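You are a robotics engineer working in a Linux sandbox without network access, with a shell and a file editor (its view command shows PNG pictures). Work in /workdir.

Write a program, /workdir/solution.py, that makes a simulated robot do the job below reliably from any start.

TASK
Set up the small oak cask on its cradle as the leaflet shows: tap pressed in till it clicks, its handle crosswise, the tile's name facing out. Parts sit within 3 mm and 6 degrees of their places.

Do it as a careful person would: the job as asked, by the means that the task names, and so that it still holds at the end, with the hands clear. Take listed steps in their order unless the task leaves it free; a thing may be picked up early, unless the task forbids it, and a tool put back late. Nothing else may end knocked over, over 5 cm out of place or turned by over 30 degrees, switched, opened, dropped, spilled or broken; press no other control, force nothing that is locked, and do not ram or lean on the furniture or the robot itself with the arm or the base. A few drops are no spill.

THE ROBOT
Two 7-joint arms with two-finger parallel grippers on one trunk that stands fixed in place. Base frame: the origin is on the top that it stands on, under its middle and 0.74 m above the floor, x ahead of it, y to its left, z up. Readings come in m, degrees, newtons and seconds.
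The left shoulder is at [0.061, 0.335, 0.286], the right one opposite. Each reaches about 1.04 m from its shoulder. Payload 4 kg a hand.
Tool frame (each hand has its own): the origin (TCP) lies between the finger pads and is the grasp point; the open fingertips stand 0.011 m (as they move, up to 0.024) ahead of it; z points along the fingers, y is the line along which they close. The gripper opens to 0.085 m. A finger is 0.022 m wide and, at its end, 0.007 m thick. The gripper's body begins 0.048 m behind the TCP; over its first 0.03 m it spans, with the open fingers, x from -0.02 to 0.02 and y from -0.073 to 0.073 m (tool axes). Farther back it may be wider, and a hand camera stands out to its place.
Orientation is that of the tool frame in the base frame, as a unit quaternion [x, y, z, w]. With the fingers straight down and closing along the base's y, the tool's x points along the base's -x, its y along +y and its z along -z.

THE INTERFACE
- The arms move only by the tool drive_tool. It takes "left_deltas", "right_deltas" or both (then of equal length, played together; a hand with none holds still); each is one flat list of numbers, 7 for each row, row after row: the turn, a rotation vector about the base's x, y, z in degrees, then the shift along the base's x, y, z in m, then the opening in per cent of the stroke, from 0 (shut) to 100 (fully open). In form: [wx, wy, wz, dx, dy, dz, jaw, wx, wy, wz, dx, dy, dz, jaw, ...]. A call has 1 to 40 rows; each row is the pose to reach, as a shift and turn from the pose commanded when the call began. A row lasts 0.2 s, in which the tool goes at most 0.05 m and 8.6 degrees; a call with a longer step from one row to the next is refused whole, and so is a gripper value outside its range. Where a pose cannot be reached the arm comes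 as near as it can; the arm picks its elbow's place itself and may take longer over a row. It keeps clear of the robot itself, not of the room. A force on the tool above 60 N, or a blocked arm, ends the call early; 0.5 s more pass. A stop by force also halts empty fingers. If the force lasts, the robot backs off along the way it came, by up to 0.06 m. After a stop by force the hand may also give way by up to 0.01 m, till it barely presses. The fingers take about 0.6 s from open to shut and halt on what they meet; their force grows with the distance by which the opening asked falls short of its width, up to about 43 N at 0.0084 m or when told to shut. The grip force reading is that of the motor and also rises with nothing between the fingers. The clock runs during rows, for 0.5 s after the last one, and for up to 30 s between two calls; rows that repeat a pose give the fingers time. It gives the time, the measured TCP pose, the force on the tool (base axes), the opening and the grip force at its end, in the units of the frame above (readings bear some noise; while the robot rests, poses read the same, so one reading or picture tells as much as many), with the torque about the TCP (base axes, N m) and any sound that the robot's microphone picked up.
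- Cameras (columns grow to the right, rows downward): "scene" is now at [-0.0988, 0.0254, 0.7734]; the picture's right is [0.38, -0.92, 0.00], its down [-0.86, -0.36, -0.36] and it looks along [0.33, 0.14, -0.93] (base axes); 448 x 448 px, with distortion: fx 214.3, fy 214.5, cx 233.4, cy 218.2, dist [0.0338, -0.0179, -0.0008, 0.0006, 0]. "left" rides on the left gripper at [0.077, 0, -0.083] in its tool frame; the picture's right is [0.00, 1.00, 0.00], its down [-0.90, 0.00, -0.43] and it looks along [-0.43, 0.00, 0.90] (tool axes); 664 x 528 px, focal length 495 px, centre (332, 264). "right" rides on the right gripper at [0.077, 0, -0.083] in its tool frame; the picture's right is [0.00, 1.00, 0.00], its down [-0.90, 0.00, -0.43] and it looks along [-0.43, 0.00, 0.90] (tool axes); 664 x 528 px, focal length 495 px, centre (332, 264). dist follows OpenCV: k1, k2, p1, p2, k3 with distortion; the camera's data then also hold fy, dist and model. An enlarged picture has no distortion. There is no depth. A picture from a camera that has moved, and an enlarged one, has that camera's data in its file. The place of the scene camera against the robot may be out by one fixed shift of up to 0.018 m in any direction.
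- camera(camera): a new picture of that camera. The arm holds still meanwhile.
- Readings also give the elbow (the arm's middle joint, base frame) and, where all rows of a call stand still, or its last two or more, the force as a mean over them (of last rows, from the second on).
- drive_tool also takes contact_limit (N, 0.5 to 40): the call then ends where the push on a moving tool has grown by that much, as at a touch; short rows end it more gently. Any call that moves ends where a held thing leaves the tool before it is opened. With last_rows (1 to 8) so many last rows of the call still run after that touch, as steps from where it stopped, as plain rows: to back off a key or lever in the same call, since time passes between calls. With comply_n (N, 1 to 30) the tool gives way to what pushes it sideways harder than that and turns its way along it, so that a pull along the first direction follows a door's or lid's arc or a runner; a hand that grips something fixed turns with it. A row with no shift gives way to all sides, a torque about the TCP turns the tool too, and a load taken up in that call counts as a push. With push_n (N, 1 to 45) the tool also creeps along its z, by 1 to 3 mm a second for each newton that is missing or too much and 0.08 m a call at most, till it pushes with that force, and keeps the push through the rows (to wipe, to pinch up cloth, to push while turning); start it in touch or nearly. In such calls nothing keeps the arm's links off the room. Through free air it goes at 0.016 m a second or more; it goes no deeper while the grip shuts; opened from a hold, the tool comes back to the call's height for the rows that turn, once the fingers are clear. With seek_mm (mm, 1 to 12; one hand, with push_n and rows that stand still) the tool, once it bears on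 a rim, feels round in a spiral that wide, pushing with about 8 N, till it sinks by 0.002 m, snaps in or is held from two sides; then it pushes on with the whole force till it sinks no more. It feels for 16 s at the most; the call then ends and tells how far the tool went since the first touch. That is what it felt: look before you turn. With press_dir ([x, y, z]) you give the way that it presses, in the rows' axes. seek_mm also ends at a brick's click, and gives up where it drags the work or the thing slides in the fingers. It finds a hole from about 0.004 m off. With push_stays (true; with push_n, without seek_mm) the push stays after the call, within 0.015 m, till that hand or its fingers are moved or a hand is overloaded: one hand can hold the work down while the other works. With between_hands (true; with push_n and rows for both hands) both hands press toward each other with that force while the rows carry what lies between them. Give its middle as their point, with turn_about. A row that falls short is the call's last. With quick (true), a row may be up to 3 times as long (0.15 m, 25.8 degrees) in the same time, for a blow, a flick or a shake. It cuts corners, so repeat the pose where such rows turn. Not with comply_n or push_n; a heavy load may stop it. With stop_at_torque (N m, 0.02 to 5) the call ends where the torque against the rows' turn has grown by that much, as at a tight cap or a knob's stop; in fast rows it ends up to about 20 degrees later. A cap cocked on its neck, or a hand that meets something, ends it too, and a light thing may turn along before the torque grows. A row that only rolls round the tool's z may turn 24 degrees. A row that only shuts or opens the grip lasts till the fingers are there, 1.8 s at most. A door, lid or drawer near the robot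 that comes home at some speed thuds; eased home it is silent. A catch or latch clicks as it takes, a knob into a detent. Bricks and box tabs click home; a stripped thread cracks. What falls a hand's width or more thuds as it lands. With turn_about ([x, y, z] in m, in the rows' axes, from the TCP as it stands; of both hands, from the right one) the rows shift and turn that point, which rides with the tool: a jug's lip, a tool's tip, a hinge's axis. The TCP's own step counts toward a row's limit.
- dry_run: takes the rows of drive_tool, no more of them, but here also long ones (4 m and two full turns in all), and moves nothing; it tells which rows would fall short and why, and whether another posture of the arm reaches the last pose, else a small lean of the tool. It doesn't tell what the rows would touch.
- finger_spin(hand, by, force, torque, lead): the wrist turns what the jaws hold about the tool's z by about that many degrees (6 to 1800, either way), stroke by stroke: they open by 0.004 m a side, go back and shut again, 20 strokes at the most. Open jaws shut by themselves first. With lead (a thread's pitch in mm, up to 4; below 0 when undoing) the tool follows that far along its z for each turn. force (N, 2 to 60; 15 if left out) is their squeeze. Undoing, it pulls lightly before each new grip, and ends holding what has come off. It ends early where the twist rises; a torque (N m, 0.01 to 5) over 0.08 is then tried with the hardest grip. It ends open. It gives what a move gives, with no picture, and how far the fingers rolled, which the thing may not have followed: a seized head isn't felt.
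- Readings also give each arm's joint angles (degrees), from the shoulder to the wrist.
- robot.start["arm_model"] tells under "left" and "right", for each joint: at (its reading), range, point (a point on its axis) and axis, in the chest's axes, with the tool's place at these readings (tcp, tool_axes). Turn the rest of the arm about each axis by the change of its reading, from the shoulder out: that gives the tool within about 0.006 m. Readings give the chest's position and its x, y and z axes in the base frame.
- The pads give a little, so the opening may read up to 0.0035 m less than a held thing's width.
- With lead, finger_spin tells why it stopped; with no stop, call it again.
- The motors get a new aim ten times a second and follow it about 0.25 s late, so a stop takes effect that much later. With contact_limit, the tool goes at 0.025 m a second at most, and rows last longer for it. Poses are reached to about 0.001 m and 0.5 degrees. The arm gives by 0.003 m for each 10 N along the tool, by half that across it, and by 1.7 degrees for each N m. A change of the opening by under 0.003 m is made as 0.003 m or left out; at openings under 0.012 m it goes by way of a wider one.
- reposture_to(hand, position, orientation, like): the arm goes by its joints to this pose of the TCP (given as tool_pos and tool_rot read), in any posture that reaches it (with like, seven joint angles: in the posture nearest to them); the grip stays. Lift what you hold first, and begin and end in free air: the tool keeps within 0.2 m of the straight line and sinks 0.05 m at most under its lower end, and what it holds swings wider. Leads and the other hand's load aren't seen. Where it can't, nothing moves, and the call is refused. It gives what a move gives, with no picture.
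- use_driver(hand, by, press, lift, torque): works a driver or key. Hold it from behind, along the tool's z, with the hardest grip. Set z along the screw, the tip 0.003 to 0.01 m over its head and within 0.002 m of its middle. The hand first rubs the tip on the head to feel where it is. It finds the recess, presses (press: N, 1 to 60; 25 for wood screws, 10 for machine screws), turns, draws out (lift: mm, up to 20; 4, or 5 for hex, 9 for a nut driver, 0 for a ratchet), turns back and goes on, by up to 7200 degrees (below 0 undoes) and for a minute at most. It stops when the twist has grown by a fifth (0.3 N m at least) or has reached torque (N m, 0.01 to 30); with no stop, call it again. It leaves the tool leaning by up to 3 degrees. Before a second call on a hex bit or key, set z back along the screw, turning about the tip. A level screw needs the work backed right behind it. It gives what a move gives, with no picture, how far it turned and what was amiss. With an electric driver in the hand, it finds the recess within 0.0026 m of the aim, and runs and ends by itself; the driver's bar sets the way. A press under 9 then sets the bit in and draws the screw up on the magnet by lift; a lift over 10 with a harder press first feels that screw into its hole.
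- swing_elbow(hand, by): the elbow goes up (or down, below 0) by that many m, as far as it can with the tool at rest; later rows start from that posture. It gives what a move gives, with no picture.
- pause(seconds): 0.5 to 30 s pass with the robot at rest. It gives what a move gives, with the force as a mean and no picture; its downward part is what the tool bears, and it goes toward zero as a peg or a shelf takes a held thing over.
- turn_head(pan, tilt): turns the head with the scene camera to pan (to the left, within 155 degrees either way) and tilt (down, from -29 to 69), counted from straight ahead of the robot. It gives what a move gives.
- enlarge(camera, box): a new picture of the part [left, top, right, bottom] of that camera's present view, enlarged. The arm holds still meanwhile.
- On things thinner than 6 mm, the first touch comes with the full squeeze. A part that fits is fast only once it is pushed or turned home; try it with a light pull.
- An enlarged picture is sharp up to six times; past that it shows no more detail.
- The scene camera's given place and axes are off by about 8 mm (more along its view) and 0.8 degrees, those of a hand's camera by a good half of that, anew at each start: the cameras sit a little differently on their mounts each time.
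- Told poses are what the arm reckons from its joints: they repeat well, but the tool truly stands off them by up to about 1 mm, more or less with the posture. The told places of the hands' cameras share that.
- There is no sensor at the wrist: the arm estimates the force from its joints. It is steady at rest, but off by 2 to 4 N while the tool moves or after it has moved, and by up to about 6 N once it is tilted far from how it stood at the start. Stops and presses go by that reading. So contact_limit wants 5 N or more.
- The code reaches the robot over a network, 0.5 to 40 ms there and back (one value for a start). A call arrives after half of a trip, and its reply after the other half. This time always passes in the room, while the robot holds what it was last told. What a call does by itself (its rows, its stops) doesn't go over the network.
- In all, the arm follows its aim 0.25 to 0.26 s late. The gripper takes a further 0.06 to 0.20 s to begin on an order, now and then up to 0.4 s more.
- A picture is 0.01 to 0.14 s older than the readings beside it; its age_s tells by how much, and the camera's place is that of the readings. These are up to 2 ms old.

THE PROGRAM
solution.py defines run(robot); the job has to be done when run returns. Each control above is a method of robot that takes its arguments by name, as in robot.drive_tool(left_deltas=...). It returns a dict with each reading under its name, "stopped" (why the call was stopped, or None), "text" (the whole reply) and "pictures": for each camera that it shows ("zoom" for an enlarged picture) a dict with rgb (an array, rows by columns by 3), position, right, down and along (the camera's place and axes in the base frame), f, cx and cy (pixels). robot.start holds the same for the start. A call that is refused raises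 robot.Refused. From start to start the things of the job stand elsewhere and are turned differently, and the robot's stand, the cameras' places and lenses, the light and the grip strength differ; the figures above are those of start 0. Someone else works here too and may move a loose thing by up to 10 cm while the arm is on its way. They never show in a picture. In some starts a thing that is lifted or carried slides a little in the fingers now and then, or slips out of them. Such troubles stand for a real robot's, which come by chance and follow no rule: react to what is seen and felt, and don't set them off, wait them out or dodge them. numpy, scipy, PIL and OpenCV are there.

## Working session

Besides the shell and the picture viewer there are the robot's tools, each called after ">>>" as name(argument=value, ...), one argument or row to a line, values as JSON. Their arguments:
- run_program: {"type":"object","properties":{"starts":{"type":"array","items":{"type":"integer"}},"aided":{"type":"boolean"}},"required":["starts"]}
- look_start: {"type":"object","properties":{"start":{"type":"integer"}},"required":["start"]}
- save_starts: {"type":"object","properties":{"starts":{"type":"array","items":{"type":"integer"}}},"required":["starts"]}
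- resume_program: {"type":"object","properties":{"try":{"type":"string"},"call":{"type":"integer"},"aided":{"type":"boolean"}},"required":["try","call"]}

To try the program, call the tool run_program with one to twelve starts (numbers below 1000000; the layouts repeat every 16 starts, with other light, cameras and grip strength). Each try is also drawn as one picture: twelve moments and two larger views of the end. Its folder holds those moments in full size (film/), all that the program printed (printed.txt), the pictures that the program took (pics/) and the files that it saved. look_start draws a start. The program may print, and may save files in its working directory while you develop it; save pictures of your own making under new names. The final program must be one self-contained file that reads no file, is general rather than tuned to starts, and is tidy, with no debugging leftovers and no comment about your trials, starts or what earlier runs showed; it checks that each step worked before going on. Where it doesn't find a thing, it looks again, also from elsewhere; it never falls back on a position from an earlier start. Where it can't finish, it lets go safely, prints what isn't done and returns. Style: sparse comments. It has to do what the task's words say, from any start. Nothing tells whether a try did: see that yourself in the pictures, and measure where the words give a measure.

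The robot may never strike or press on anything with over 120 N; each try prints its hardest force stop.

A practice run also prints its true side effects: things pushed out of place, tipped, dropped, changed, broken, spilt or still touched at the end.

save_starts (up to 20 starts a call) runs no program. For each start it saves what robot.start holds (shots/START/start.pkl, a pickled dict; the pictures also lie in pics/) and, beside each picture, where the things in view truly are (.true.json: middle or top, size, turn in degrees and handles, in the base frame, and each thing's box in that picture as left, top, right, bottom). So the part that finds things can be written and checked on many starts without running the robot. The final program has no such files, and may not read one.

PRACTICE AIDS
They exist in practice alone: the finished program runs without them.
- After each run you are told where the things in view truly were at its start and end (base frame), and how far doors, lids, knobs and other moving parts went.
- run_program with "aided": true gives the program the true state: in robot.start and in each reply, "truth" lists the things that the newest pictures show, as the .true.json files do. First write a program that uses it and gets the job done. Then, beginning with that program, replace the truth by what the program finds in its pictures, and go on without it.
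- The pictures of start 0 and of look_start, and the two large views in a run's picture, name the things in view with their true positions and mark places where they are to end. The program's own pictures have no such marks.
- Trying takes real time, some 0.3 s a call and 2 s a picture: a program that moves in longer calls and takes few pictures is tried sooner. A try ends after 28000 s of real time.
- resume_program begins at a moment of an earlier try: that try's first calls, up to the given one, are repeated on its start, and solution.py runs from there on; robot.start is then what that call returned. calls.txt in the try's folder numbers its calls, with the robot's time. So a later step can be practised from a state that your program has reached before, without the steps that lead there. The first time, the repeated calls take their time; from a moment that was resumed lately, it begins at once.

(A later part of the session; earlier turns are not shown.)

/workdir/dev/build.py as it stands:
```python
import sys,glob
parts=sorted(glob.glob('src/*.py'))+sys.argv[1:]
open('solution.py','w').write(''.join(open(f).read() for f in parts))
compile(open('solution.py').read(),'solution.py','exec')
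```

```bash
cd /workdir && ls && ls runs | tail -20 && wc -l src/*.py && python3 dev/build.py dev/hook.py && wc -l solution.py
```

```text
dev
pics
runs
shots
solution.py
src
start0
054_start177
055_start9
056_start5
057_start15
058_start192
058_start193
058_start194
058_start195
058_start196
058_start197
058_start198
058_start199
058_start200
058_start201
058_start202
058_start203
059_start200
060_start2
061_start12
062_start14
  108 src/00_geom.py
  107 src/10_shape.py
  123 src/20_parts.py
  208 src/30_fit.py
  137 src/35_find.py
   80 src/40_arm.py
  151 src/45_hand.py
  160 src/50_bench.py
  395 src/60_job.py
  205 src/65_cask.py
  118 src/70_run.py
 1792 total
1889 solution.py
```

```bash
cd /workdir && cat src/65_cask.py
```

```text
    # ------------------------------------------------------------ the cask

    def plan_cask(self, hand, rest, seat, way):
        """Picks the fingers' slew on the rim, to the front if there is room; gives their pose on the cask and their path."""
        def room(*way):
            return min(self.room_along(way, 0.024) / MM, 8)

        def options(slew):
            hold = rim_grip(slew)
            start, *carried, end = (T @ hold for T in (rest, *way))
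            least, near = max(((room(T, start), T) for T in (rest @ shift(x, -0.024, 0) @ hold for x in (0, 0.008, -0.008))),
                              key=itemgetter(0))
            least = min(least, self.room_for(end, 0.01, (self.cask,)) / MM)
            for swing, out in ((0, 0), (8, 0.01), (0, -0.01), (20, 0.03)) if least > 0 else ():
                via = pose((turn(EZ, swing) @ near)[:3, :3], near[:3, 3] + [out, 0, 0.075])
                path = [above(seat @ hold, 0.125), via, near, start, *carried, end]
                worth = hand.arm.follow(path)[1]
                if worth > -50 and (clear := min(least, room(*path[:3]))) > 0:
                    yield 2 * clear + min(worth, 5) - abs(abs(slew) - 30) / 4, hold, path

        for side in np.sign(seat[0, 0]) * np.array([1, -1]):
            if plans := [plan for slew in range(10, 56, 5) for plan in options(side * slew)]:
                return max(plans, key=itemgetter(0))[1:]
        return None

    def watch_cradle(self, hand):
        side = 1 if hand is self.left else -1
        hand.stand_at(gaze(carry(self.cradle.T, (0, 0.04 * side, 0.11)), 0.34, 65 * side, 45))

    def take_cask(self, hand, rest, hold, path):
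        """Pinches the top of a rim, since the belly is too wide for the jaws."""
        cask = self.cask
        cask.expect(None, rest, CHOCKED)
        hand.open(0.024)
        hand.travel(path)
        if hand is self.right:
            self.watch_cradle(self.left)
        hand.move(path[1])
        self.see(hand, cask)
        hand.move(cask.place @ inv(rest) @ path[2], step=0.02)
        self.see(hand, cask)
        try:
            hand.move(cask.place @ hold, step=0.004, contact_limit=10)
            self.see(hand, cask)
            hand.open(0)
            if abs(hand.width - 0.01) > 0.003:
                raise Trouble('missed the cask')
        except Trouble:
            self.leave_rim(hand)
            raise

    def leave_rim(self, hand):
        hand.open(0.024)
        hand.reach(shift(-0.03 * self.cask.place[:3, 1]) @ hand.place, step=0.006)

    def carry_cask(self, hand, seat):
        """Hangs the cask over and lowers it on its heel; the wedge-shaped rim hinges in the pinch, by up to SAG."""
        cask, watcher = self.cask, self.other(hand)
        rest, pinch, width = cask.place, inv(hand.place) @ cask.place, hand.width
        cask.expect(hand, pinch @ SAG, PINCHED)

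        def follow(relation, *way, **how):
            hand.move(*(T @ inv(relation) for T in way), **how)

        try:
            follow(pinch @ HALF_SAG, *way_up(rest), step=0.007, swing=2.5)
            if hand.width < min(width, 0.01) - 0.001:
                follow(pinch @ HALF_SAG, *way_up(rest)[-2::-1], rest, step=0.007, swing=2.5)
                cask.expect(None, rest, LOOSE)
                raise Trouble('the cask slid in the pinch')
            follow(pinch @ HALF_SAG, *way_over(rest, seat), step=0.025, swing=4)
            self.watch_cradle(watcher)
            self.study(watcher.look(), self.cradle, cask)
            sunk = -np.degrees(untwist(inv(pinch @ HALF_SAG) @ cask.T)[3])
            cask.expect(hand, cask.T @ RIM @ turn(EX, sunk) @ inv(RIM), PINCHED)
            follow(cask.T, *(tipped(seat, degrees) for degrees in (25, 16, 7)), step=0.006, swing=2)
            self.study(watcher.look(), self.cradle, cask)
            follow(cask.T, above(seat, 0.001), step=0.003, swing=1.5)
            hand.reach(above(hand.place, -0.003), step=0.002)
        except Trouble as trouble:
            if cask.held and hand.width > 0.005:
                hand.reach(above(hand.place, -0.15), step=0.005, contact_limit=5)
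            trouble.lost = cask
            raise
        finally:
            cask.come_loose()
            self.leave_rim(hand)

    def move_cask(self):
        """Carries the cask by its blind end with the right hand, or else by its tap end with the left."""
        cask = self.cask
        for hand, end in zip((self.right, self.left), ENDS):
            seat = self.cradle.T @ SADDLE @ end
            rest = unrolled(cask.place @ end, seat)
            if plan := self.plan_cask(hand, rest, seat, [T @ inv(HALF_SAG) for T in (*way_up(rest), *way_over(rest, seat), seat)]):
                break
        else:
            raise Trouble('no room to take the cask')
        try:
            self.take_cask(hand, rest, *plan)
            self.carry_cask(hand, seat)
        finally:
            cask.expect(None, cask.place @ end, LOOSE)
        if hand is self.left:
            self.park(self.right)

    def roll_cask(self, degrees):
        """Turns the cask in its saddles by the rim, with a part of its weight taken off them."""
        hand, cask, seat = self.right, self.cask, self.cradle.T @ SADDLE
        rest, rolls = unrolled(cask.place, seat), [turn(EY, t * degrees) for t in (0, 0.5, 1)]
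        if not (plan := self.plan_cask(hand, rest, seat, [rest @ roll for roll in rolls])):
            raise Trouble('no room to turn the cask')
        self.take_cask(hand, rest, *plan)
        hand.reach(*(above(cask.place @ roll @ inv(cask.place) @ hand.place, 0.001) for roll in rolls), step=0.004, swing=2)
        self.leave_rim(hand)

    def tell_ends(self):
        """Looks into an end of the fallen cask, to tell the tap end from the blind one."""
        hand, cask = self.right, self.cask
        for T in sorted((cask.place @ end for end in ENDS), key=slope, reverse=True):
            sides = yaw_of(T @ turn(EZ, -90)) + np.array([0, 25, -25])
            slants = np.clip(np.array([55, 40]) - slope(T), 0, 55)
            for viewpoint in self.viewpoints(hand, carry(T, -0.05 * EY), 0.34, sides, slants)[:1]:
                hand.travel([viewpoint])
                view = hand.look()
                self.study(view, cask)
                find_roll(view, cask)
                return self.park(hand)

    @property
    def saddled(self):
        T = inv(self.cradle.T @ SADDLE) @ self.cask.place
        return (np.abs(T[:3, 3]) < np.array([2, 6, 2]) * MM).all() and angle(T[:3, 1], EY) < 3.5

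    def seat_cask(self):
        """Lays the cask in its saddles, and rolls it there if the bung hole is not on top."""
        cask = self.cask
        if not self.saddled:
            self.move_cask()
        for _ in range(9):
            self.watch_cradle(self.left)
            view = self.left.look()
            cask.sit(self.cradle, SADDLE, LAID)
            self.study(view, cask)
            find_roll(view, cask)
            if self.study(view, cask)[cask] < SEEN:
                raise Missing(cask)
            if not self.saddled:
                break
            roll = np.degrees(untwist(cask.T)[4])
            if abs(roll) < 1.5:
                return cask.sit(self.cradle, SADDLE, SADDLED)
            self.roll_cask(np.clip(-roll, -25, 25))
        raise Trouble('the cask does not sit right')

    def hold_down(self):
        """Bears on the cask with open fingers, so that it neither slides nor tips under the other hand."""
        hand, astride = self.right, grip(-90, 10, (0, -22, 52.6), 64)
        if not self.held_down:
            hand.open(0.064)
            hand.travel([back(self.cask.place @ astride, 0.06), self.cask.place @ astride])
            self.see(hand, self.cask)
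            hand.move(above(self.cask.place @ astride, 0.008), step=0.012)
            hand.zero()
            self.held_down = True
            hand.reach(above(self.cask.place @ astride, -0.003), step=0.003)
        for _ in range(8):
            if np.linalg.norm(hand.load - HOLD_DOWN * EZ) < 5:
                return
            bear({hand: HOLD_DOWN * EZ})
        if hand.load[2] < HOLD_DOWN - 10:
            raise Trouble('could not hold the cask down')

    def let_up(self):
        if self.held_down:
            self.held_down = False
            self.right.reach(above(self.right.place, 0.005), step=0.0012, opening=0.074)

    def inspect(self, *parts):
        """Looks at the cradle from the front, where shifts along the cask show best."""
        self.park(self.right)
        self.left.open(0.085)
        self.left.travel([gaze(carry(self.cradle.T, (0, 0.03, 0.1)), 0.33, 10, 42)])
        self.see(self.left, self.cradle, *parts)

    def centre_cask(self, tolerance=0.0016):
        """Pushes the cask along its saddles, by the top of a rim, till it lies in their middle."""
        hand, end, give = self.left, 0, 0.0028
        for pushes in range(5):
            self.inspect(self.cask)
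            offset = self.cask.T[1, 3]
            if abs(offset) < min(tolerance + 0.0003 * pushes, 0.0026):
                return
            give += np.clip(offset * end, -0.002, 0.002)
            end = np.sign(offset)
            touch = self.cradle.T @ SADDLE @ grip(90 * end, 0, (0, 91 * end, 41), 0)
            clear = shift(self.cradle.T[:3, 1] * (offset + 0.005 * end)) @ touch
            hand.open(0)
            hand.travel([above(clear, 0.04), touch])
            self.see(hand, self.cask)
            touch = self.cask.place @ grip(90 * end, 0, (0, 91 * end, 41), 0)
            hand.move(shift(self.cradle.T[:3, 1] * 0.005 * end) @ touch, step=0.01)
            hand.reach(shift(-self.cradle.T[:3, 1] * (offset + give * end)) @ touch, step=0.001)
            hand.move(clear, step=0.003)
        raise Trouble('the cask is off the middle of the cradle')
```

```bash
cd /workdir && cat src/60_job.py src/70_run.py
```

```text
# ---------------------------------------------------------------- how each part is held and where it goes

def grip(side, lean, tip, width):
    """The tool's pose on a part, from where its fingertips are (mm)."""
    return back(hover(side, lean, np.array(tip) * MM), fingertip(width * MM))


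@dataclass
class Grip:
    """The tool's pose on a part; the jaws open by spare beyond its width, and let go of it short of its seat."""
    hold: np.ndarray
    width: float
    cost: float
    spare: float = 0.02
    short: float = 0.0

    @property
    def opening(self):
        return min(self.width + self.spare, 0.085)

    @property
    def release(self):
        return self.opening - self.spare / 3


def grips(sides, leans, tip, width):
    return [Grip(grip(side, lean, tip, width), width * MM, abs(lean - leans[0]) / 4) for side in sides for lean in leans]


@dataclass
class Fitting:
    """A part goes into seat on its support, from depth (m) along out, and is pressed at butt (mm) with force (N).

    It counts as set in once no more than the share leeway of that depth is left, and as straight within limit (degrees).
    """
    part: Part
    hand: Hand
    grips: list
    support: Part
    seat: np.ndarray
    depth: float
    turns: tuple = (0,)
    butt: tuple = (0, 0, 0)
    force: float = 0
    out: tuple = (0, 0, 1)
    steady: bool = False
    clicks: bool = False
    leeway: float = 0.4
    play: tuple = LOOSE
    limit: float = 4
    grip: Grip = None
    source: np.ndarray = None

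    def goal(self, height=0.0):
        return self.support.place @ self.seat @ shift(height * np.array(self.out))

    @property
    def proud(self):
        return (inv(self.goal()) @ self.part.place)[:3, 3] @ self.out

    @property
    def fast(self):
        return self.clicks and not self.force

    @property
    def askew(self):
        """A part that has yet to click may droop, but must not be twisted, since it cannot be turned afterwards."""
        if self.clicks and not self.fast:
            return self.proud > 0.003 or abs(np.degrees(untwist(inv(self.seat) @ self.part.T)[3:] @ self.out)) > 3.5
        distance, degrees = apart(self.part.T, self.seat)
        return distance > 0.003 or degrees > self.limit

    def way_in(self, option, goal):
        """The tool's poses from above the seat till the part is pressed home."""
        end = above(goal, option.short) @ option.hold
        entry = goal @ shift((self.depth + 0.025) * np.array(self.out)) @ option.hold
        return [entry, end, back(end, 0.04), goal @ self.thumb(option.hold)]

    def thumb(self, hold):
        """The pose on the part of shut fingers that press on its butt; beside the other hand they lean as in hold."""
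        hold = hold if self.steady else hover(yaw_of(hold))
        corner = 0.007 * np.clip(-5 * hold[:3, 0] @ self.out, -1, 1) * hold[:3, 0]
        return back(pose(hold[:3, :3], np.array(self.butt) * MM - corner), fingertip(0))


ROUND = tuple(range(0, 360, 30))
LEANS = (0, -15, 15, -30, 30)
SADDLE = shift(0, 0, 0.1183)
LAID = (1, 3, 2, 2, 3, 2)
SADDLED = (0.4, 3, 0.3, 0.3, 2, 0.3)
PINCHED = (3, 3, 3, 3, 2, 3)
RIM = shift(0, -0.072, 0.05)
SAG = RIM @ turn(EX, -11.7) @ shift(0, 0.074, -0.049)
HALF_SAG = between(np.eye(4), SAG, 0.5)
HOLD_DOWN = 44
NUDGES = ((0, 0), (0, 0), (2, 0), (-2, 0), (0, 1.2), (0, -1.2), (4, 0), (-4, 0))


def rim_grip(slew):
    """The tool's pose on the cask with the top of the rim at -y between the pads, slew degrees off its axis."""
    a, side = np.radians(abs(slew)), np.sign(slew)
    tip = np.array([-side * slew ** 2 / 270, -71.9 - 6.3 * np.sin(a) + 4.7 * np.cos(a), 49.3]) * MM
    ahead = np.array([-side * np.sin(a), np.cos(a), 0])
    return back(frame(ahead, side * np.cross(ahead, EZ), tip), fingertip(0.01))


def slope(T):
    """By how many degrees the cask's end at -y is raised."""
    return angle(T[:3, 1], EZ) - 90


def unrolled(T, seat):
    """The cask's pose as it would be with its bung hole on top; if it stands on end, on top once it is laid in seat."""
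    return pose(None, T[:3, 3]) @ frame(T[:3, 1], EZ if slope(T) < 65 else seat[:3, 1]) @ inv(ALONG_Y)


def tipped(rest, degrees, drawn=0.0):
    """The cask's pose with its end at -y raised over the far saddle's edge, and drawn back over that by so many mm."""
    def heel(y):
        return shift(0, y * MM, -belly(y) * MM)

    return rest @ heel(50) @ turn(EX, -degrees) @ inv(heel(50 + drawn))


def way_up(rest):
    """The cask's poses off its chock, tipped so that it hangs under the pinch with little leverage on it."""
    way = [tipped(rest, degrees, degrees) for degrees in max(25 - slope(rest), 0) * np.array([0.28, 0.64, 1])]
    return [*way, above(way[-1], 0.028)]


def way_over(rest, seat):
    """The cask's poses on from there, till it hangs just over its seat."""
    degrees = max(36 - slope(rest), 0)
    top = tipped(rest, degrees, 0.83 * degrees)
    return [above(top, max(0.085, 0.19 - top[2, 3])), above(tipped(seat, 36), 0.075), above(tipped(seat, 25), 0.03)]


def tile_grips():
    return [Grip(grip(side, lean, (way * lean / 3, 0, 18), 8.2), 0.0082, abs(lean) / 4)
            for side, way in ((0, -1), (180, 1)) for lean in LEANS]


def tap_grips():
    on_block = grips((180,), (20, 15, 25, 10, 30), (0, 0, -7), 23.8) + grips((0,), (-30, -35, -40, -45), (3, 0, -6), 23.8)
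    on_shank = [Grip(turn(EX, roll) @ grip(180, lean, (26 + 0.3 * lean, 0, abs(roll) / 3 - 9), 19), 0.0195, 10 + abs(roll) / 2, 0.01)
                for roll in (-15, -11, -7, 7, 11, 15) for lean in (10, 15, 20)]
    return on_block + on_shank


def handle_grips():
    on_faces = [Grip(grip(side, lean, (0, 0, 30), 10), 0.01, 15 + abs(lean) / 4, 0.0055, 0.01)
                for side in (90, 270) for lean in range(-25, 26, 5)]
    return grips((0, 180), (*LEANS, -10, 10), (0, 0, 23), 38) + on_faces


# ---------------------------------------------------------------- the job

class Job(Bench):
    def __init__(self, robot):
        super().__init__(robot)
        self.held_down = False
        self.fittings = {job.part: job for job in (
            Fitting(self.tile, self.right, tile_grips(), self.cradle, flat(0.088, 0, 90, 0.014), 0.01),
            Fitting(self.cup, self.right, grips(ROUND, LEANS[:3], (0, 0, 10), 55.5),
                    self.cradle, shift(0, 0.1163, 0.012), 0.004, ROUND, leeway=0.85),
            Fitting(self.tap, self.left, tap_grips(), self.cask, flat(0, 0.1165, -90, -0.0265), 0.018,
                    butt=(-13, 0, -3), force=52, out=(-1, 0, 0), steady=True, clicks=True, play=(1.5, 1.5, 2, 8, 3, 3), limit=6),
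            Fitting(self.handle, self.left, handle_grips(), self.tap, shift(0, 0, -0.0063), 0.0177,
                    (0, 180), (0, 0, 44), 16, steady=True),
            Fitting(self.bung, self.left, grips(ROUND, LEANS, (0, 0, 20), 27.2),
                    self.cask, shift(0, 0, 0.046), 0.016, ROUND, (0, 0, 34), 34, leeway=0.6),
            Fitting(self.peg, self.right, grips(ROUND, LEANS, (0, 0, 22), 12.7),
                    self.bung, shift(0, 0, 0.016), 0.018, ROUND, (0, 0, 40), 16))}

    def other(self, hand):
        return self.right if hand is self.left else self.left

    def park(self, hand):
        if hand is self.right:
            self.let_up()
        hand.stand_at(hand.home)

    def look_round(self):
        def over(x, y):
            return np.array([x, y, 0])

        self.survey(self.left, {self.tap_holder: (over(0.28, 0.52), 0.26)},
                    [(over(0.27, 0.49), 0.52, 0), (over(0.27, 0.47), 0.44, -70, 15), (over(0.27, 0.47), 0.36, 70, 20),
                     (over(0.33, 0.68), 0.5, 40), (over(0.35, 0.33), 0.5, -40)])
        self.park(self.left)
        self.survey(self.right, {self.cradle: (over(0.3, 0.17), 0.2), self.cask: (over(0.11, 0.16), 0.16),
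                                 self.cup: (over(0.3, -0.08), 0.25), self.tile_holder: (over(0.16, -0.1), 0.22)},
                    [(over(0.24, 0.17), 0.52, 90), (over(0.25, -0.03), 0.54, 30), (over(0.25, 0.12), 0.42, -10, 20),
                     (over(0.25, -0.15), 0.5, 90), (over(0.36, 0.05), 0.55, 0)])

    # ------------------------------------------------------------ small parts

    def plan(self, job):
        """Picks the grip and the turn in the seat that leave most room for gripper, camera and arm; gives the path."""
        part, rooms, plans = job.part, {}, []

        def room(tool, opening):
            key = np.round(tool, 4).tobytes()
            if key not in rooms:
                rooms[key] = min(self.room_for(tool, opening, (part,)) / MM, 14)
                rooms[key] -= 10 * (not self.in_sight(tool, part))
            return rooms[key]

        for option in job.grips:
            for yaw in job.turns:
                goal = job.goal() @ turn(EZ, yaw)
                start, end = part.place @ option.hold, above(goal, option.short) @ option.hold
                least = min(room(start, option.opening), room(end, option.release))
                if least > 0:
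                    path = [back(start, 0.05), start, above(start, 0.1), above(between(start, end, 0.5), 0.08),
                            *job.way_in(option, goal)]
                    worth = job.hand.arm.follow(path)[1]
                    plans.append((least + 2 * min(least, 4) + worth - option.cost - apart(start, end)[1] / 30, option, yaw, path))
        score, job.grip, yaw, path = max(plans, key=itemgetter(0), default=(-100, None, 0, None))
        if score < -50:
            raise Trouble(f'no room to take the {part.name}')
        job.seat = job.seat @ turn(EZ, yaw)
        return path

    def grasp(self, job):
        part, hand = job.part, job.hand
        hand.travel(self.plan(job))
        self.see(hand, part)
        try:
            hand.move(back(part.place @ job.grip.hold, 0.035), opening=job.grip.opening)
            hand.move(part.place @ job.grip.hold, step=0.006)
            self.see(hand, part)
            hand.open(0)
            if abs(hand.width - job.grip.width) > 0.003:
                hand.open(job.grip.opening)
                raise Trouble(f'missed the {part.name}')
        except Trouble:
            for option in job.grips:
                option.cost += 8 * (apart(option.hold, job.grip.hold)[1] < 20)
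            raise
        job.source, T = part.place, inv(hand.place) @ part.place
        centred = shift(0, -carry(T, job.grip.hold[:3, 3])[1], 0) @ T
        part.expect(hand, centred, HELD)

    def take(self, job):
        self.grasp(job)
        job.hand.move(above(job.hand.place, 0.025), step=0.006)

    def carry_to(self, hand, part, goal):
        """Carries the held part to goal over the lowest way that is clear."""
        end = goal @ inv(part.T)
        load = carry(part.T, part.shape.edges(EX + EY + EZ)[0])
        for height in np.arange(max(hand.place[2, 3], end[2, 3]) + 0.01, 0.4, 0.02):
            way = [above(T, height - T[2, 3]) for T in (hand.place, end)]
            if all(min(self.room_for(T, hand.width, (part,)), self.clearance(carry(T, load), (part,))) > 0.018
                   for T in interpolate(way, 0.025, 10)):
                break
        hand.move(*way, end, step=0.025, swing=5)

    def try_in(self, job, nudge):
        """One gentle try at the seat, off the aim by nudge (mm along and across the camera's line of sight)."""
        part, hand = job.part, job.hand

        def tool_at(height, aside=(0, 0, 0)):
            return shift(aside) @ job.goal(height) @ inv(part.T)

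        hand.move(tool_at(job.depth + 0.007), step=0.008)
        if self.study(hand.look(), job.support, part)[part] < GLIMPSED:
            raise Missing(part)
        out = job.goal()[:3, :3] @ job.out
        across = unit(np.cross(out, hand.place[:3, 0] + hand.place[:3, 2] / 2))
        aside = (nudge[0] * np.cross(across, out) + nudge[1] * across) * MM
        hand.move(tool_at(job.depth + 0.002, aside), step=0.003)
        hand.zero()
        hand.reach(tool_at(max(job.depth - 0.007, -0.001), aside), step=0.002)
        if job.proud < job.depth - 0.002 and job.depth > 0.007 and hand.load @ out < 9:
            hand.reach(tool_at(job.grip.short - 0.001, aside / 2), step=0.003)
            for deeper in range(3, 12, 2):
                if job.clicks and hand.load @ out < 4:
                    hand.reach(tool_at(-deeper * MM, aside / 2), step=0.002)
        return job.proud < job.grip.short + job.leeway * (job.depth - job.grip.short)

    def set_in(self, job):
        part, hand = job.part, job.hand
        self.carry_to(hand, part, job.goal(job.depth + 0.03))
        self.see(hand, part, on=job.support, least=GLIMPSED)
        try:
            if not any(self.try_in(job, nudge) for nudge in NUDGES):
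                raise Trouble(f'the {part.name} did not go in')
        except Trouble:
            if hand.width > job.grip.width / 2:
                hand.reach(job.goal(job.depth + 0.03) @ inv(part.T), step=0.008)
            raise
        self.let_go(job)

    def let_go(self, job):
        part, hand = job.part, job.hand
        part.sit(job.support, job.seat, job.play)
        part.T = above(part.T, -job.grip.short)
        hand.open(job.grip.release)
        hand.move(back(hand.place, 0.04), step=0.012)
        self.see(hand, part)

    def straighten(self, job):
        """Turns a part that sits askew to its seat, without drawing it out."""
        self.grasp(job)
        job.hand.reach(job.goal(job.grip.short - 0.001) @ inv(job.part.T), step=0.002, swing=1)
        self.let_go(job)
        job.limit = min(job.limit + 1, 6)

    def press_home(self, job):
        """Presses the part in with shut fingers; one that clicks, till it does."""
        hand, heard = job.hand, len(self.readings['sounds'])
        out = job.goal()[:3, :3] @ job.out
        thumb = job.goal(max(job.proud, 0)) @ job.thumb(job.grip.hold)
        lifted = shift(0.007 * out) @ thumb
        hand.move(back(lifted, 0.03), step=0.012, opening=0)
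        hand.move(lifted, step=0.008)
        hand.zero()
        hand.reach(thumb, step=0.003)

        def press(force):
            backing = {self.right: HOLD_DOWN * EZ - job.clicks * np.clip(force - 12, 0, 26) * out}
            bear({hand: force * out, **(backing if job.steady else {})})

        def clicked():
            return any('snap' in sound or 'click' in sound for sound in self.readings['sounds'][heard:])

        for force in np.arange(10, job.force + 1, 6):
            press(force)
            if clicked() or apart(hand.place, thumb)[0] > 0.016:
                break
        for _ in range(4):
            press(0)
            if hand.load @ out < 5:
                break
        hand.reach(lifted, back(lifted, 0.03), step=0.008)
        hand.open(job.grip.opening)
        if job.clicks and clicked():
            job.part.expect(job.support, job.seat, np.where(np.r_[0, 0, 0, job.out], job.play, SEATED))
            job.force = 0
        self.see(hand, job.part)
        if job.clicks and not job.fast:
            raise Trouble(f'the {job.part.name} did not click')

    def back_up(self, job):
        if job.steady and job.force:
            self.hold_down()

    def fit_part(self, part):
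        job = self.fittings[part]
        in_hand, seated = part.held, part.parent is job.support
        if not (job.steady and job.force):
            self.park(self.other(job.hand))
        if not seated:
            if not in_hand:
                self.take(job)
            self.back_up(job)
            if in_hand:
                job.hand.travel([above(T, 0.03) for T in job.way_in(job.grip, job.goal())])
            self.set_in(job)
        if job.askew and not job.fast and (seated or job.clicks):
            self.back_up(job)
            self.straighten(job)
        if job.force:
            self.back_up(job)
            self.press_home(job)
        self.confirm(job)

    def confirm(self, job):
        if job.askew:
            if apart(job.part.T, job.seat)[0] > max(job.depth / 2, 0.003):
                job.part.come_loose()
            raise Trouble(f'the {job.part.name} does not sit right')
        job.part.sit(job.support, job.seat, SEATED)
        job.force = 0

    def read_tile(self):
        """Finds out which face of the tile bears the name."""
        tile = self.tile
        for _ in range(2):
            facing = yaw_of(tile.place) - 90
            sides = facing + np.array([0, 25, -25, 50, -50])
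            for viewpoint in self.viewpoints(self.right, carry(tile.place, 0.024 * EZ), 0.24, sides, (40, 30))[:1]:
                self.right.travel([viewpoint])
                view = self.right.look()
                if self.study(view, tile)[tile] < SEEN:
                    raise Missing(tile)
                if printed(view, tile):
                    return
            tile.expect(tile.parent, tile.T @ turn(EZ, 180), SEATED)
        raise Trouble('saw no name on the tile')


    # ------------------------------------------------------------ troubles

    def spot(self, view, part, last):
        """Whether the view shows the part where it was, in its seat, or lying about."""
        def assume(parent, T):
            part.expect(parent, T, LOOSE if parent or part is self.cask else STANDING)

        def test(parent, T):
            assume(parent, T)
            return self.study(view, part)[part], parent, part.T

        places = [(part.parent, part.T)]
        job = self.fittings.get(part)
        if job and np.linalg.norm((job.goal()[:3, 3] - last)[:2]) < 0.05:
            places.append((job.support, job.seat))
        elif part is self.cask:
            places.append((self.cradle, SADDLE))
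        results = [test(*place) for place in places]
        if max(map(itemgetter(0), results)) < 0.8:
            if part is self.cask:
                score, T = search(view, part, tumbled(), last, 0.2)
                results += [test(None, T)] if score else []
            elif part.rests and self.discover(view, part, last, 0.16):
                results.append(test(None, part.T))
        score, *place = max(results, key=itemgetter(0))
        found = score > (SEEN if place[0] and not part.rests else 0.65)
        assume(*(place if found else places[0]))
        return found

    def find_again(self, part):
        """Looks from several sides for a part, and for what it sits on."""
        last = part.place[:3, 3] * [1, 1, 0]
        hand = self.left if last[1] > 0.3 else self.right
        if not any(thing.parent is hand for thing in self.parts):
            hand.open(0.085)
        for viewpoint in self.viewpoints(hand, last, 0.42, (0, 70, -70), (0, 20)):
            hand.travel([viewpoint])
            view = hand.look()
            if all(self.spot(view, link, last) for link in part.chain):
                return self.park(hand)
        raise Trouble(f'lost the {part.name}')

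    def recover(self, trouble):
        """Takes the hands out of the way, and looks for whatever has been moved or dropped."""
        lost = trouble.lost
        for part, job in self.fittings.items():
            if part.held and job.hand.width < job.grip.width / 2:
                part.come_loose()
                lost = part
        if apart(self.cask.T, SADDLE)[0] > 0.006 and self.cask.parent is self.cradle:
            lost = self.cask
        self.park(self.left)
        self.park(self.right)
        if lost:
            self.find_again(lost)
        if lost is self.cask and not lost.parent:
            self.tell_ends()

    def insist(self, step, *arguments):
        for _ in range(4):
            try:
                return step(*arguments)
            except Trouble as trouble:
                print(f'Trying again: {trouble}.')
                self.recover(trouble)
        return step(*arguments)

    def put_back(self, job):
        part, hand = job.part, job.hand
        hand.travel([above(job.source, 0.04) @ inv(part.T)])
        self.study(hand.look(), part)
        hand.reach(job.source @ inv(part.T), step=0.004, contact_limit=8)
        hand.open(job.grip.release)
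        hand.reach(back(hand.place, 0.04), step=0.012)

    def withdraw(self):
        """Puts whatever is held back where it came from, and takes the hands away."""
        for job in self.fittings.values():
            if job.part.held and job.hand.width > job.grip.width / 2:
                with suppress(Trouble):
                    self.park(self.other(job.hand))
                    self.put_back(job)
        for hand in (self.left, self.right):
            with suppress(Trouble):
                self.park(hand)

    def check_all(self):
        for part, job in self.fittings.items():
            if part.parent is not job.support or job.askew:
                self.fit_part(part)
        self.centre_cask(0.0022)
        self.see(self.left, *self.fittings, least=0.55)
        for job in self.fittings.values():
            self.confirm(job)


def run(robot):
    job = Job(robot)
    steps = [('finding the parts', job.look_round),
             ('finding the name on the tile', job.read_tile),
             ('the tile', job.fit_part, job.tile),
             ('the cup', job.fit_part, job.cup),
             ('the cask', job.seat_cask),
             ('the tap', job.fit_part, job.tap),
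             ('the handle', job.fit_part, job.handle),
             ('centring the cask', job.centre_cask),
             ('the bung', job.fit_part, job.bung),
             ('the vent peg', job.fit_part, job.peg),
             ('the last check', job.check_all)]
    try:
        while steps:
            job.insist(*steps[0][1:])
            del steps[0]
        print('The cask is set up.')
    except (Trouble, robot.Refused) as trouble:
        print(f'Gave up, since {trouble}. Not done: {", ".join(name for name, *_ in steps)}.')
    job.withdraw()
```

```bash
cd /workdir && cat src/00_geom.py src/20_parts.py src/45_hand.py
```

```text
"""Sets up the table cask: tile, cup, cask, tap, handle, bung and vent peg, in the leaflet's order."""
from contextlib import suppress
from dataclasses import dataclass
from functools import cached_property
from operator import itemgetter

import cv2
import numpy as np
from scipy.spatial import cKDTree
from scipy.spatial.transform import Rotation

MM = 0.001
EX, EY, EZ = np.eye(3)


class Trouble(Exception):
    """A step that could not be finished; lost is a part that has to be looked for again."""
    lost = None


class Missing(Trouble):
    def __init__(self, part):
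        super().__init__(f'the {part.name} is not where it was expected')
        self.lost = None if part.held else part


# ---------------------------------------------------------------- poses

def unit(v):
    v = np.asarray(v, float)
    return v / np.linalg.norm(v, axis=-1, keepdims=True)


def pose(R=None, p=(0, 0, 0)):
    T = np.eye(4)
    T[:3, :3] = np.eye(3) if R is None else R
    T[:3, 3] = p
    return T


def shift(*p):
    return pose(None, np.ravel(p))


def turn(axis, degrees):
    return pose(Rotation.from_rotvec(unit(axis) * degrees, degrees=True).as_matrix())


def twist(v):
    return pose(Rotation.from_rotvec(v[3:]).as_matrix(), v[:3])


def untwist(T):
    return np.r_[T[:3, 3], Rotation.from_matrix(T[:3, :3]).as_rotvec()]


def inv(T):
    return pose(T[:3, :3].T, -T[:3, :3].T @ T[:3, 3])


def adjoint(T):
    R = T[:3, :3]
    return np.block([[R, np.cross(T[:3, 3], R.T).T], [0 * R, R]])


def carry(T, P):
    return np.asarray(P, float) @ T[:3, :3].T + T[:3, 3]


def frame(z, x, p=(0, 0, 0)):
    z = unit(z)
    x = unit(x - z * np.dot(x, z))
    return pose(np.column_stack([x, np.cross(z, x), z]), p)


def flat(x, y, yaw=0.0, z=0.0):
    return shift(x, y, z) @ turn(EZ, yaw)


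def yaw_of(T):
    return np.degrees(np.arctan2(T[1, 0], T[0, 0]))


def angle(a, b):
    return np.degrees(np.arccos(np.clip(unit(a) @ unit(b), -1, 1)))


def apart(A, B):
    """Distance (m) and angle (degrees) between two poses."""
    v = untwist(inv(A) @ B)
    return np.linalg.norm(v[:3]), np.degrees(np.linalg.norm(v[3:]))


def between(A, B, t):
    w = Rotation.from_matrix(B[:3, :3] @ A[:3, :3].T).as_rotvec()
    return pose(Rotation.from_rotvec(w * t).as_matrix() @ A[:3, :3], A[:3, 3] + t * (B[:3, 3] - A[:3, 3]))


def interpolate(way, step, swing):
    """Poses along way, at most step (m) and swing (degrees) apart, and closer at either end."""
    marks = np.r_[0, np.cumsum([max(d / step, a / swing, 1e-6) for d, a in map(apart, way, way[1:])])]
    speed = np.ones(int(np.ceil(marks[-1])) + 2 * (marks[-1] > 1))
    speed[[0, -1]] = 0.5
    rows = []
    for s in np.interp(np.cumsum(speed) / speed.sum() * marks[-1], marks, range(len(way))):
        i = min(int(s), len(way) - 2)
        rows.append(between(way[i], way[i + 1], s - i))
    return rows


# ---------------------------------------------------------------- the parts, as the leaflet draws them

def cradle_shape():
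    """Origin: the bench under the seated cask's middle; x to the slot, y to the ring."""
    s = Shape(5)
    s.box((-60.5, 101.5), (-94, 159.8), (0, 10.8))
    s.box((78.1, 97.9), (-35.8, 35.8), (10.8, 24), edges='hs')
    s.box((-5.3, 5.3), (-36, 36), (10.8, 40.5), edges='h')
    saddle = shift(0, 0, 0.1185) @ ALONG_Y
    s.lathe([(60, -60), (60, 60)], at=saddle, hollow=True)
    for near, far in ((36, 50), (-50, -36)):
        s.box((-56, 56), (near, far), (10.8, 83), edges='s')
        for side in (1, -1):
            s.path((48 * side, near, 83), (56 * side, near, 83), (56 * side, far, 83), (48 * side, far, 83))
        for y in (near, far):
            s.arc(saddle, 60, y, 128, 232)
    s.spacing = 3
    s.box((83.2, 92.8), (-29, 29), (10.8, 24.01), hollow=True, edges='h')
    for radius in (24.4, 28.2):
        s.arc(shift(0, 0.1163, 0), radius, 15.5)
    return s.finish()


def belly(y):
    return 62 - 10.1 * (y / 80) ** 2


def cask_shape(holes_only=False):
    """Origin: its middle; y to the tap hole, z to the bung hole."""
    s = Shape(5)
    s.lathe([(belly(y), y) for y in np.linspace(-80, 80, 11)], (0, 10), ALONG_Y)
    for y in (22, 32, 62, 75, -22, -32, -62, -75):
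        s.arc(ALONG_Y, belly(y) + 0.3, y)
    s.lathe([(44.8, 65.7), (44.8, 80), (44.8, 120)], (0, 1), ALONG_Y, True)
    s.lathe([(44.8, -120), (44.8, -80), (44.8, -65.7)], (1, 2), ALONG_Y, True)
    s.finish()
    if holes_only:
        s.curves, s.cones = [], []
    s.spacing = 1.5
    s.arc(np.eye(4), 11, 61.6)
    s.arc(shift(0, 0, -0.0265) @ ALONG_Y, 7.4, 65.7)
    return s


def holder_shape(length):
    s = Shape(5)
    s.box((-length / 2, length / 2), (-35, 35), (0, 24))
    return s.finish()


def tile_shape():
    """Origin: the middle of its foot; the name faces -y."""
    s = Shape(2)
    s.prism([(0, -26.8), (1.8, -28.1), (40, -28.1), (40, 28.1), (1.8, 28.1), (0, 26.8)], -4.05, 4.05, ALONG_Y)
    return s.finish()


def cup_shape():
    s = Shape(3)
    s.lathe([(21.4, 0), (23.8, 3.2), (23.9, 6.9), (28, 30)], (0, 1, 2, 3))
    s.lathe([(19.5, 5.5), (24.4, 30.01)], (0, 1), hollow=True)
    return s.finish()


def tap_shape():
    """Origin: the middle of its block; x to the tip, z to the handle's hole."""
    s = Shape(2)
    s.box((-12, 12.5), (-11.8, 11.8), (-12, 11.4))
    s.lathe([(10.2, 12.5), (9.1, 42.3), (10.9, 46.7), (10.9, 50.8), (7.3, 50.81), (7.3, 64.7), (5.6, 68.9)], (3, 6), ALONG_X)
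    s.lathe([(5, -28), (5, -12)], (0,))
    s.spacing = 1.2
    s.lathe([(5.4, -6.3), (5.4, 10.5), (5.9, 11.41)], (0, 2), hollow=True)
    return s.finish()


def handle_shape():
    """Origin: its foot; the bar runs along y."""
    s = Shape(2)
    half = [(8, 22), (19, 30), (19, 40), (15, 44)]
    s.prism(half + [(-y, z) for y, z in half[::-1]], -5, 5, ALONG_X)
    s.lathe([(3.7, 0), (5.2, 3.1), (5.2, 22)], (0,))
    return s.finish()


def bung_shape():
    s = Shape(2)
    s.lathe([(8.5, 0), (10.6, 4.3), (10.6, 16), (13.6, 23.3), (13.6, 34)], (0, 3, 4))
    s.spacing = 1.2
    s.arc(np.eye(4), 4.4, 34)
    return s.finish()


def peg_shape():
    s = Shape(1.2)
    s.lathe([(1.95, 0), (3.2, 3.3), (3.2, 18.5), (6.35, 24), (6.35, 36), (4, 39)], (0, 5))
    return s.finish()


def fingertip(width):
    """How far the fingertips stand ahead of the TCP at this opening (both in m)."""
    def rise(w):
        return np.sqrt(0.057 ** 2 - (w / 2 - 0.005) ** 2)

    return 0.0111 + 0.0116 * (rise(width) - rise(0.085)) / (rise(0) - rise(0.085))


def fingers(width):
    s = Shape(1.5)
    tip = fingertip(width) / MM
    for side in (1, -1):
        pad, seam, back = side * (width / MM / 2 + np.array([0.05, 1.55, 6.65]))
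        s.path((11, seam, tip - 4.7), (11, seam, tip - 37.5), (11, back, tip - 37.5), (11, back, tip - 4.7))
        s.path((9.55, pad, tip - 1.4), (9.55, back, tip - 1.4))
        if width > 0.03:
            s.path((6.3, pad, tip), (-6.3, pad, tip))
            s.path((-11, pad, tip - 4.7), (-11, pad, tip - 30))
        s.box((-11, 11), sorted((pad, back)), (tip - 37.5, tip - 3), edges='')
        s.box((-8, 8), sorted((pad, back)), (tip - 37.5, tip), edges='')
        s.box((-7, 7), sorted((pad + 3 * side, pad + 16 * side)), (tip - 70, tip - 13), edges='')
    s.low, s.high = np.array([-0.012, -0.065, -0.06]), np.array([0.012, 0.065, 0.026])
    return s


def hull(width):
    """Points on a gripper's outside (tool frame), and how many times each one's distance from a thing counts."""
    def block(x, y, z):
        axes = [np.linspace(a, b, int(abs(b - a) / 11) + 2) for a, b in (x, y, z)]
        P = grid(*axes)
        return P[sum(np.isin(P[:, i], axes[i][[0, -1]]) for i in range(3)) > 0]

    def barrel(radius, z):
        a, h = grid(np.arange(24) * np.pi / 12, np.arange(*z, 15)).T
        return np.c_[radius * np.cos(a), radius * np.sin(a), h]

    half, tip = width / MM / 2, fingertip(width) / MM
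    pads = np.vstack([block((-9, 9), (s * half, s * (half + 6.6)), (tip - 37, tip - 1.5)) for s in (1, -1)])
    contour = np.array([(half + 12, tip - 24), (half + 31, tip - 47), (61 + 0.28 * half, -60), (61 + 0.16 * half, -85)])
    y, z = (np.interp(np.linspace(0, 3, 13), range(4), values) for values in contour.T)
    links = [np.c_[x * np.where(z < tip - 40, 14, 8), s * y, z] for x in (-1, 0, 1) for s in (1, -1)]
    body = np.vstack([*links, block((-20, 20), (-13 - half, 13 + half), (-78, tip - 52)),
                      block((-60, -30), (-20, 20), (-110, -70)), block((55, 95), (-22, 22), (-102, -60)),
                      block((30, 76), (-45, 45), (-170, -130)), barrel(40, (-150, -70)), barrel(48, (-370, -150))])
    return np.vstack([pads, body]) * MM, np.r_[np.full(len(pads), 3), np.ones(len(body))]


class Hand:
    """One arm with its gripper and camera."""
    CRUISE = 0.29

    def __init__(self, robot, name, readings, home):
        self.robot, self.name, self.readings, self.home = robot, name, readings, home
        self.arm = Arm(robot.start, name)
        self.mount = Body(None, np.eye(4), (4, 4, 4, 0.5, 0.5, 0.5))
        self.bias, self.tare, self.jaw = np.eye(4), np.zeros(3), 100
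        readings[f'{name}_aim'] = self.read('tool_pos')

    def call(self, control, **arguments):
        reply = getattr(self.robot, control)(**arguments)
        self.readings.update(reply)
        self.readings['sounds'] += [line for line in reply['text'].splitlines() if line.startswith('heard')]
        for name in ('left', 'right'):
            rows = arguments.get(f'{name}_deltas')
            if reply['stopped'] or name == arguments.get('hand') or rows and 'out of reach' in reply['text']:
                self.readings[f'{name}_aim'] = np.array(self.readings[f'{name}_tool_pos'])
            elif rows:
                self.readings[f'{name}_aim'] = self.readings[f'{name}_aim'] + rows[-4:-1]
        return reply

    def read(self, key):
        return np.array(self.readings[f'{self.name}_{key}'], float)

    @property
    def told(self):
        return pose(Rotation.from_quat(self.read('tool_rot')).as_matrix(), self.read('tool_pos'))

    @property
    def place(self):
        """The tool's told pose, corrected by the last picture."""
        return self.told @ self.bias

    @property
    def width(self):
        return float(self.read('grip_width'))

    @property
    def load(self):
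        return self.read('ft_force') - self.tare

    def zero(self):
        self.tare = self.read('ft_force')

    def deltas(self, rows, begin):
        turns = [Rotation.from_matrix(T[:3, :3] @ begin[:3, :3].T).as_rotvec(degrees=True) for T in rows]
        return [float(v) for w, T in zip(turns, rows) for v in (*w, *(T[:3, 3] - begin[:3, 3]), self.jaw)]

    def drive(self, rows, begin, **how):
        return self.call('drive_tool', **{f'{self.name}_deltas': self.deltas(rows, begin)}, **how)

    def reach(self, *way, step=0.035, swing=7.0, opening=None, **how):
        """Drives the tool straight from pose to pose; tells whether it got there."""
        if opening is not None:
            self.jaw = float(np.clip(opening / 0.085 * 100, 0, 100))
        lag = self.read('aim') - self.read('tool_pos')
        begin = shift(lag if np.linalg.norm(lag) > 0.002 else lag / 2) @ self.place
        rows = interpolate([begin, *way], step, swing)
        rows.append(rows[-1])
        for i in range(0, len(rows), 40):
            if self.drive(rows[i:i + 40], begin, **how)['stopped']:
                return False
            begin = rows[i:i + 40][-1]
        distance, degrees = apart(self.place, begin)
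        return distance < 0.008 and degrees < 4

    def move(self, *way, **how):
        if not self.reach(*way, **how):
            raise Trouble(f'the {self.name} hand was stopped on its way')

    def open(self, opening):
        self.jaw = float(np.clip(opening / 0.085 * 100, 0, 100))
        self.drive([np.eye(4)] * 3, np.eye(4))

    def overhead(self, T):
        """T raised to cruising height, and moved in or out where the arm would be stretched or cramped there."""
        top = above(T, max(0, self.CRUISE - T[2, 3]))
        wrist = back(top, self.arm.reach)[:3, 3] - self.arm.shoulder
        span = np.linalg.norm(wrist)
        return shift(1.2 * (np.clip(span, 0.25, 0.66) - span) * unit(wrist * [1, 1, 0])) @ top

    def reposture(self, *path):
        """Goes by the joints to the first pose of path; tells whether it stands in a posture that can follow the rest."""
        posture, _ = self.arm.follow(path)
        try:
            reply = self.call('reposture_to', hand=self.name, position=path[0][:3, 3].tolist(), like=posture.tolist(),
                              orientation=Rotation.from_matrix(path[0][:3, :3]).as_quat().tolist())
        except self.robot.Refused:
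            return False
        if reply['stopped']:
            raise Trouble(f'the {self.name} hand was stopped on its way')
        return np.abs(self.read('joint angles') - posture)[3:].max() < 50

    def travel(self, path):
        """Goes over everything to the first pose of path, by a detour where there is no straight way."""
        over = self.overhead(path[0])
        if (climb := self.CRUISE - self.place[2, 3]) > 0.02:
            self.reach(above(self.place, 0.3 * climb), self.overhead(self.place))
        self.bias = np.eye(4)
        for detour in ([], [self.home], [above(over, 0.08), *path], [above(self.home, 0.08)]):
            if detour:
                self.reposture(*detour)
            if self.reposture(over, *path):
                break
        else:
            self.move(over)
        if apart(self.place, path[0])[0] > 0.003:
            self.move(path[0])

    def stand_at(self, T):
        distance, degrees = apart(self.place, T)
        if distance > 0.02 or degrees > 10:
            self.travel([T])

    def look(self):
        return View(self.call('camera', camera=self.name)['pictures'][self.name], self)


def bear(loads):
    """Shifts the hands' aims together, so that each comes nearer to bearing its load (N, base axes)."""
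    rows = {}
    for hand, load in loads.items():
        offset = np.clip((hand.load - load) * 0.5, -9, 9) * MM
        rows[f'{hand.name}_deltas'] = hand.deltas([shift(t * offset) for t in (0.3, 0.7, 1, 1)], np.eye(4))
    next(iter(loads)).call('drive_tool', **rows)
```

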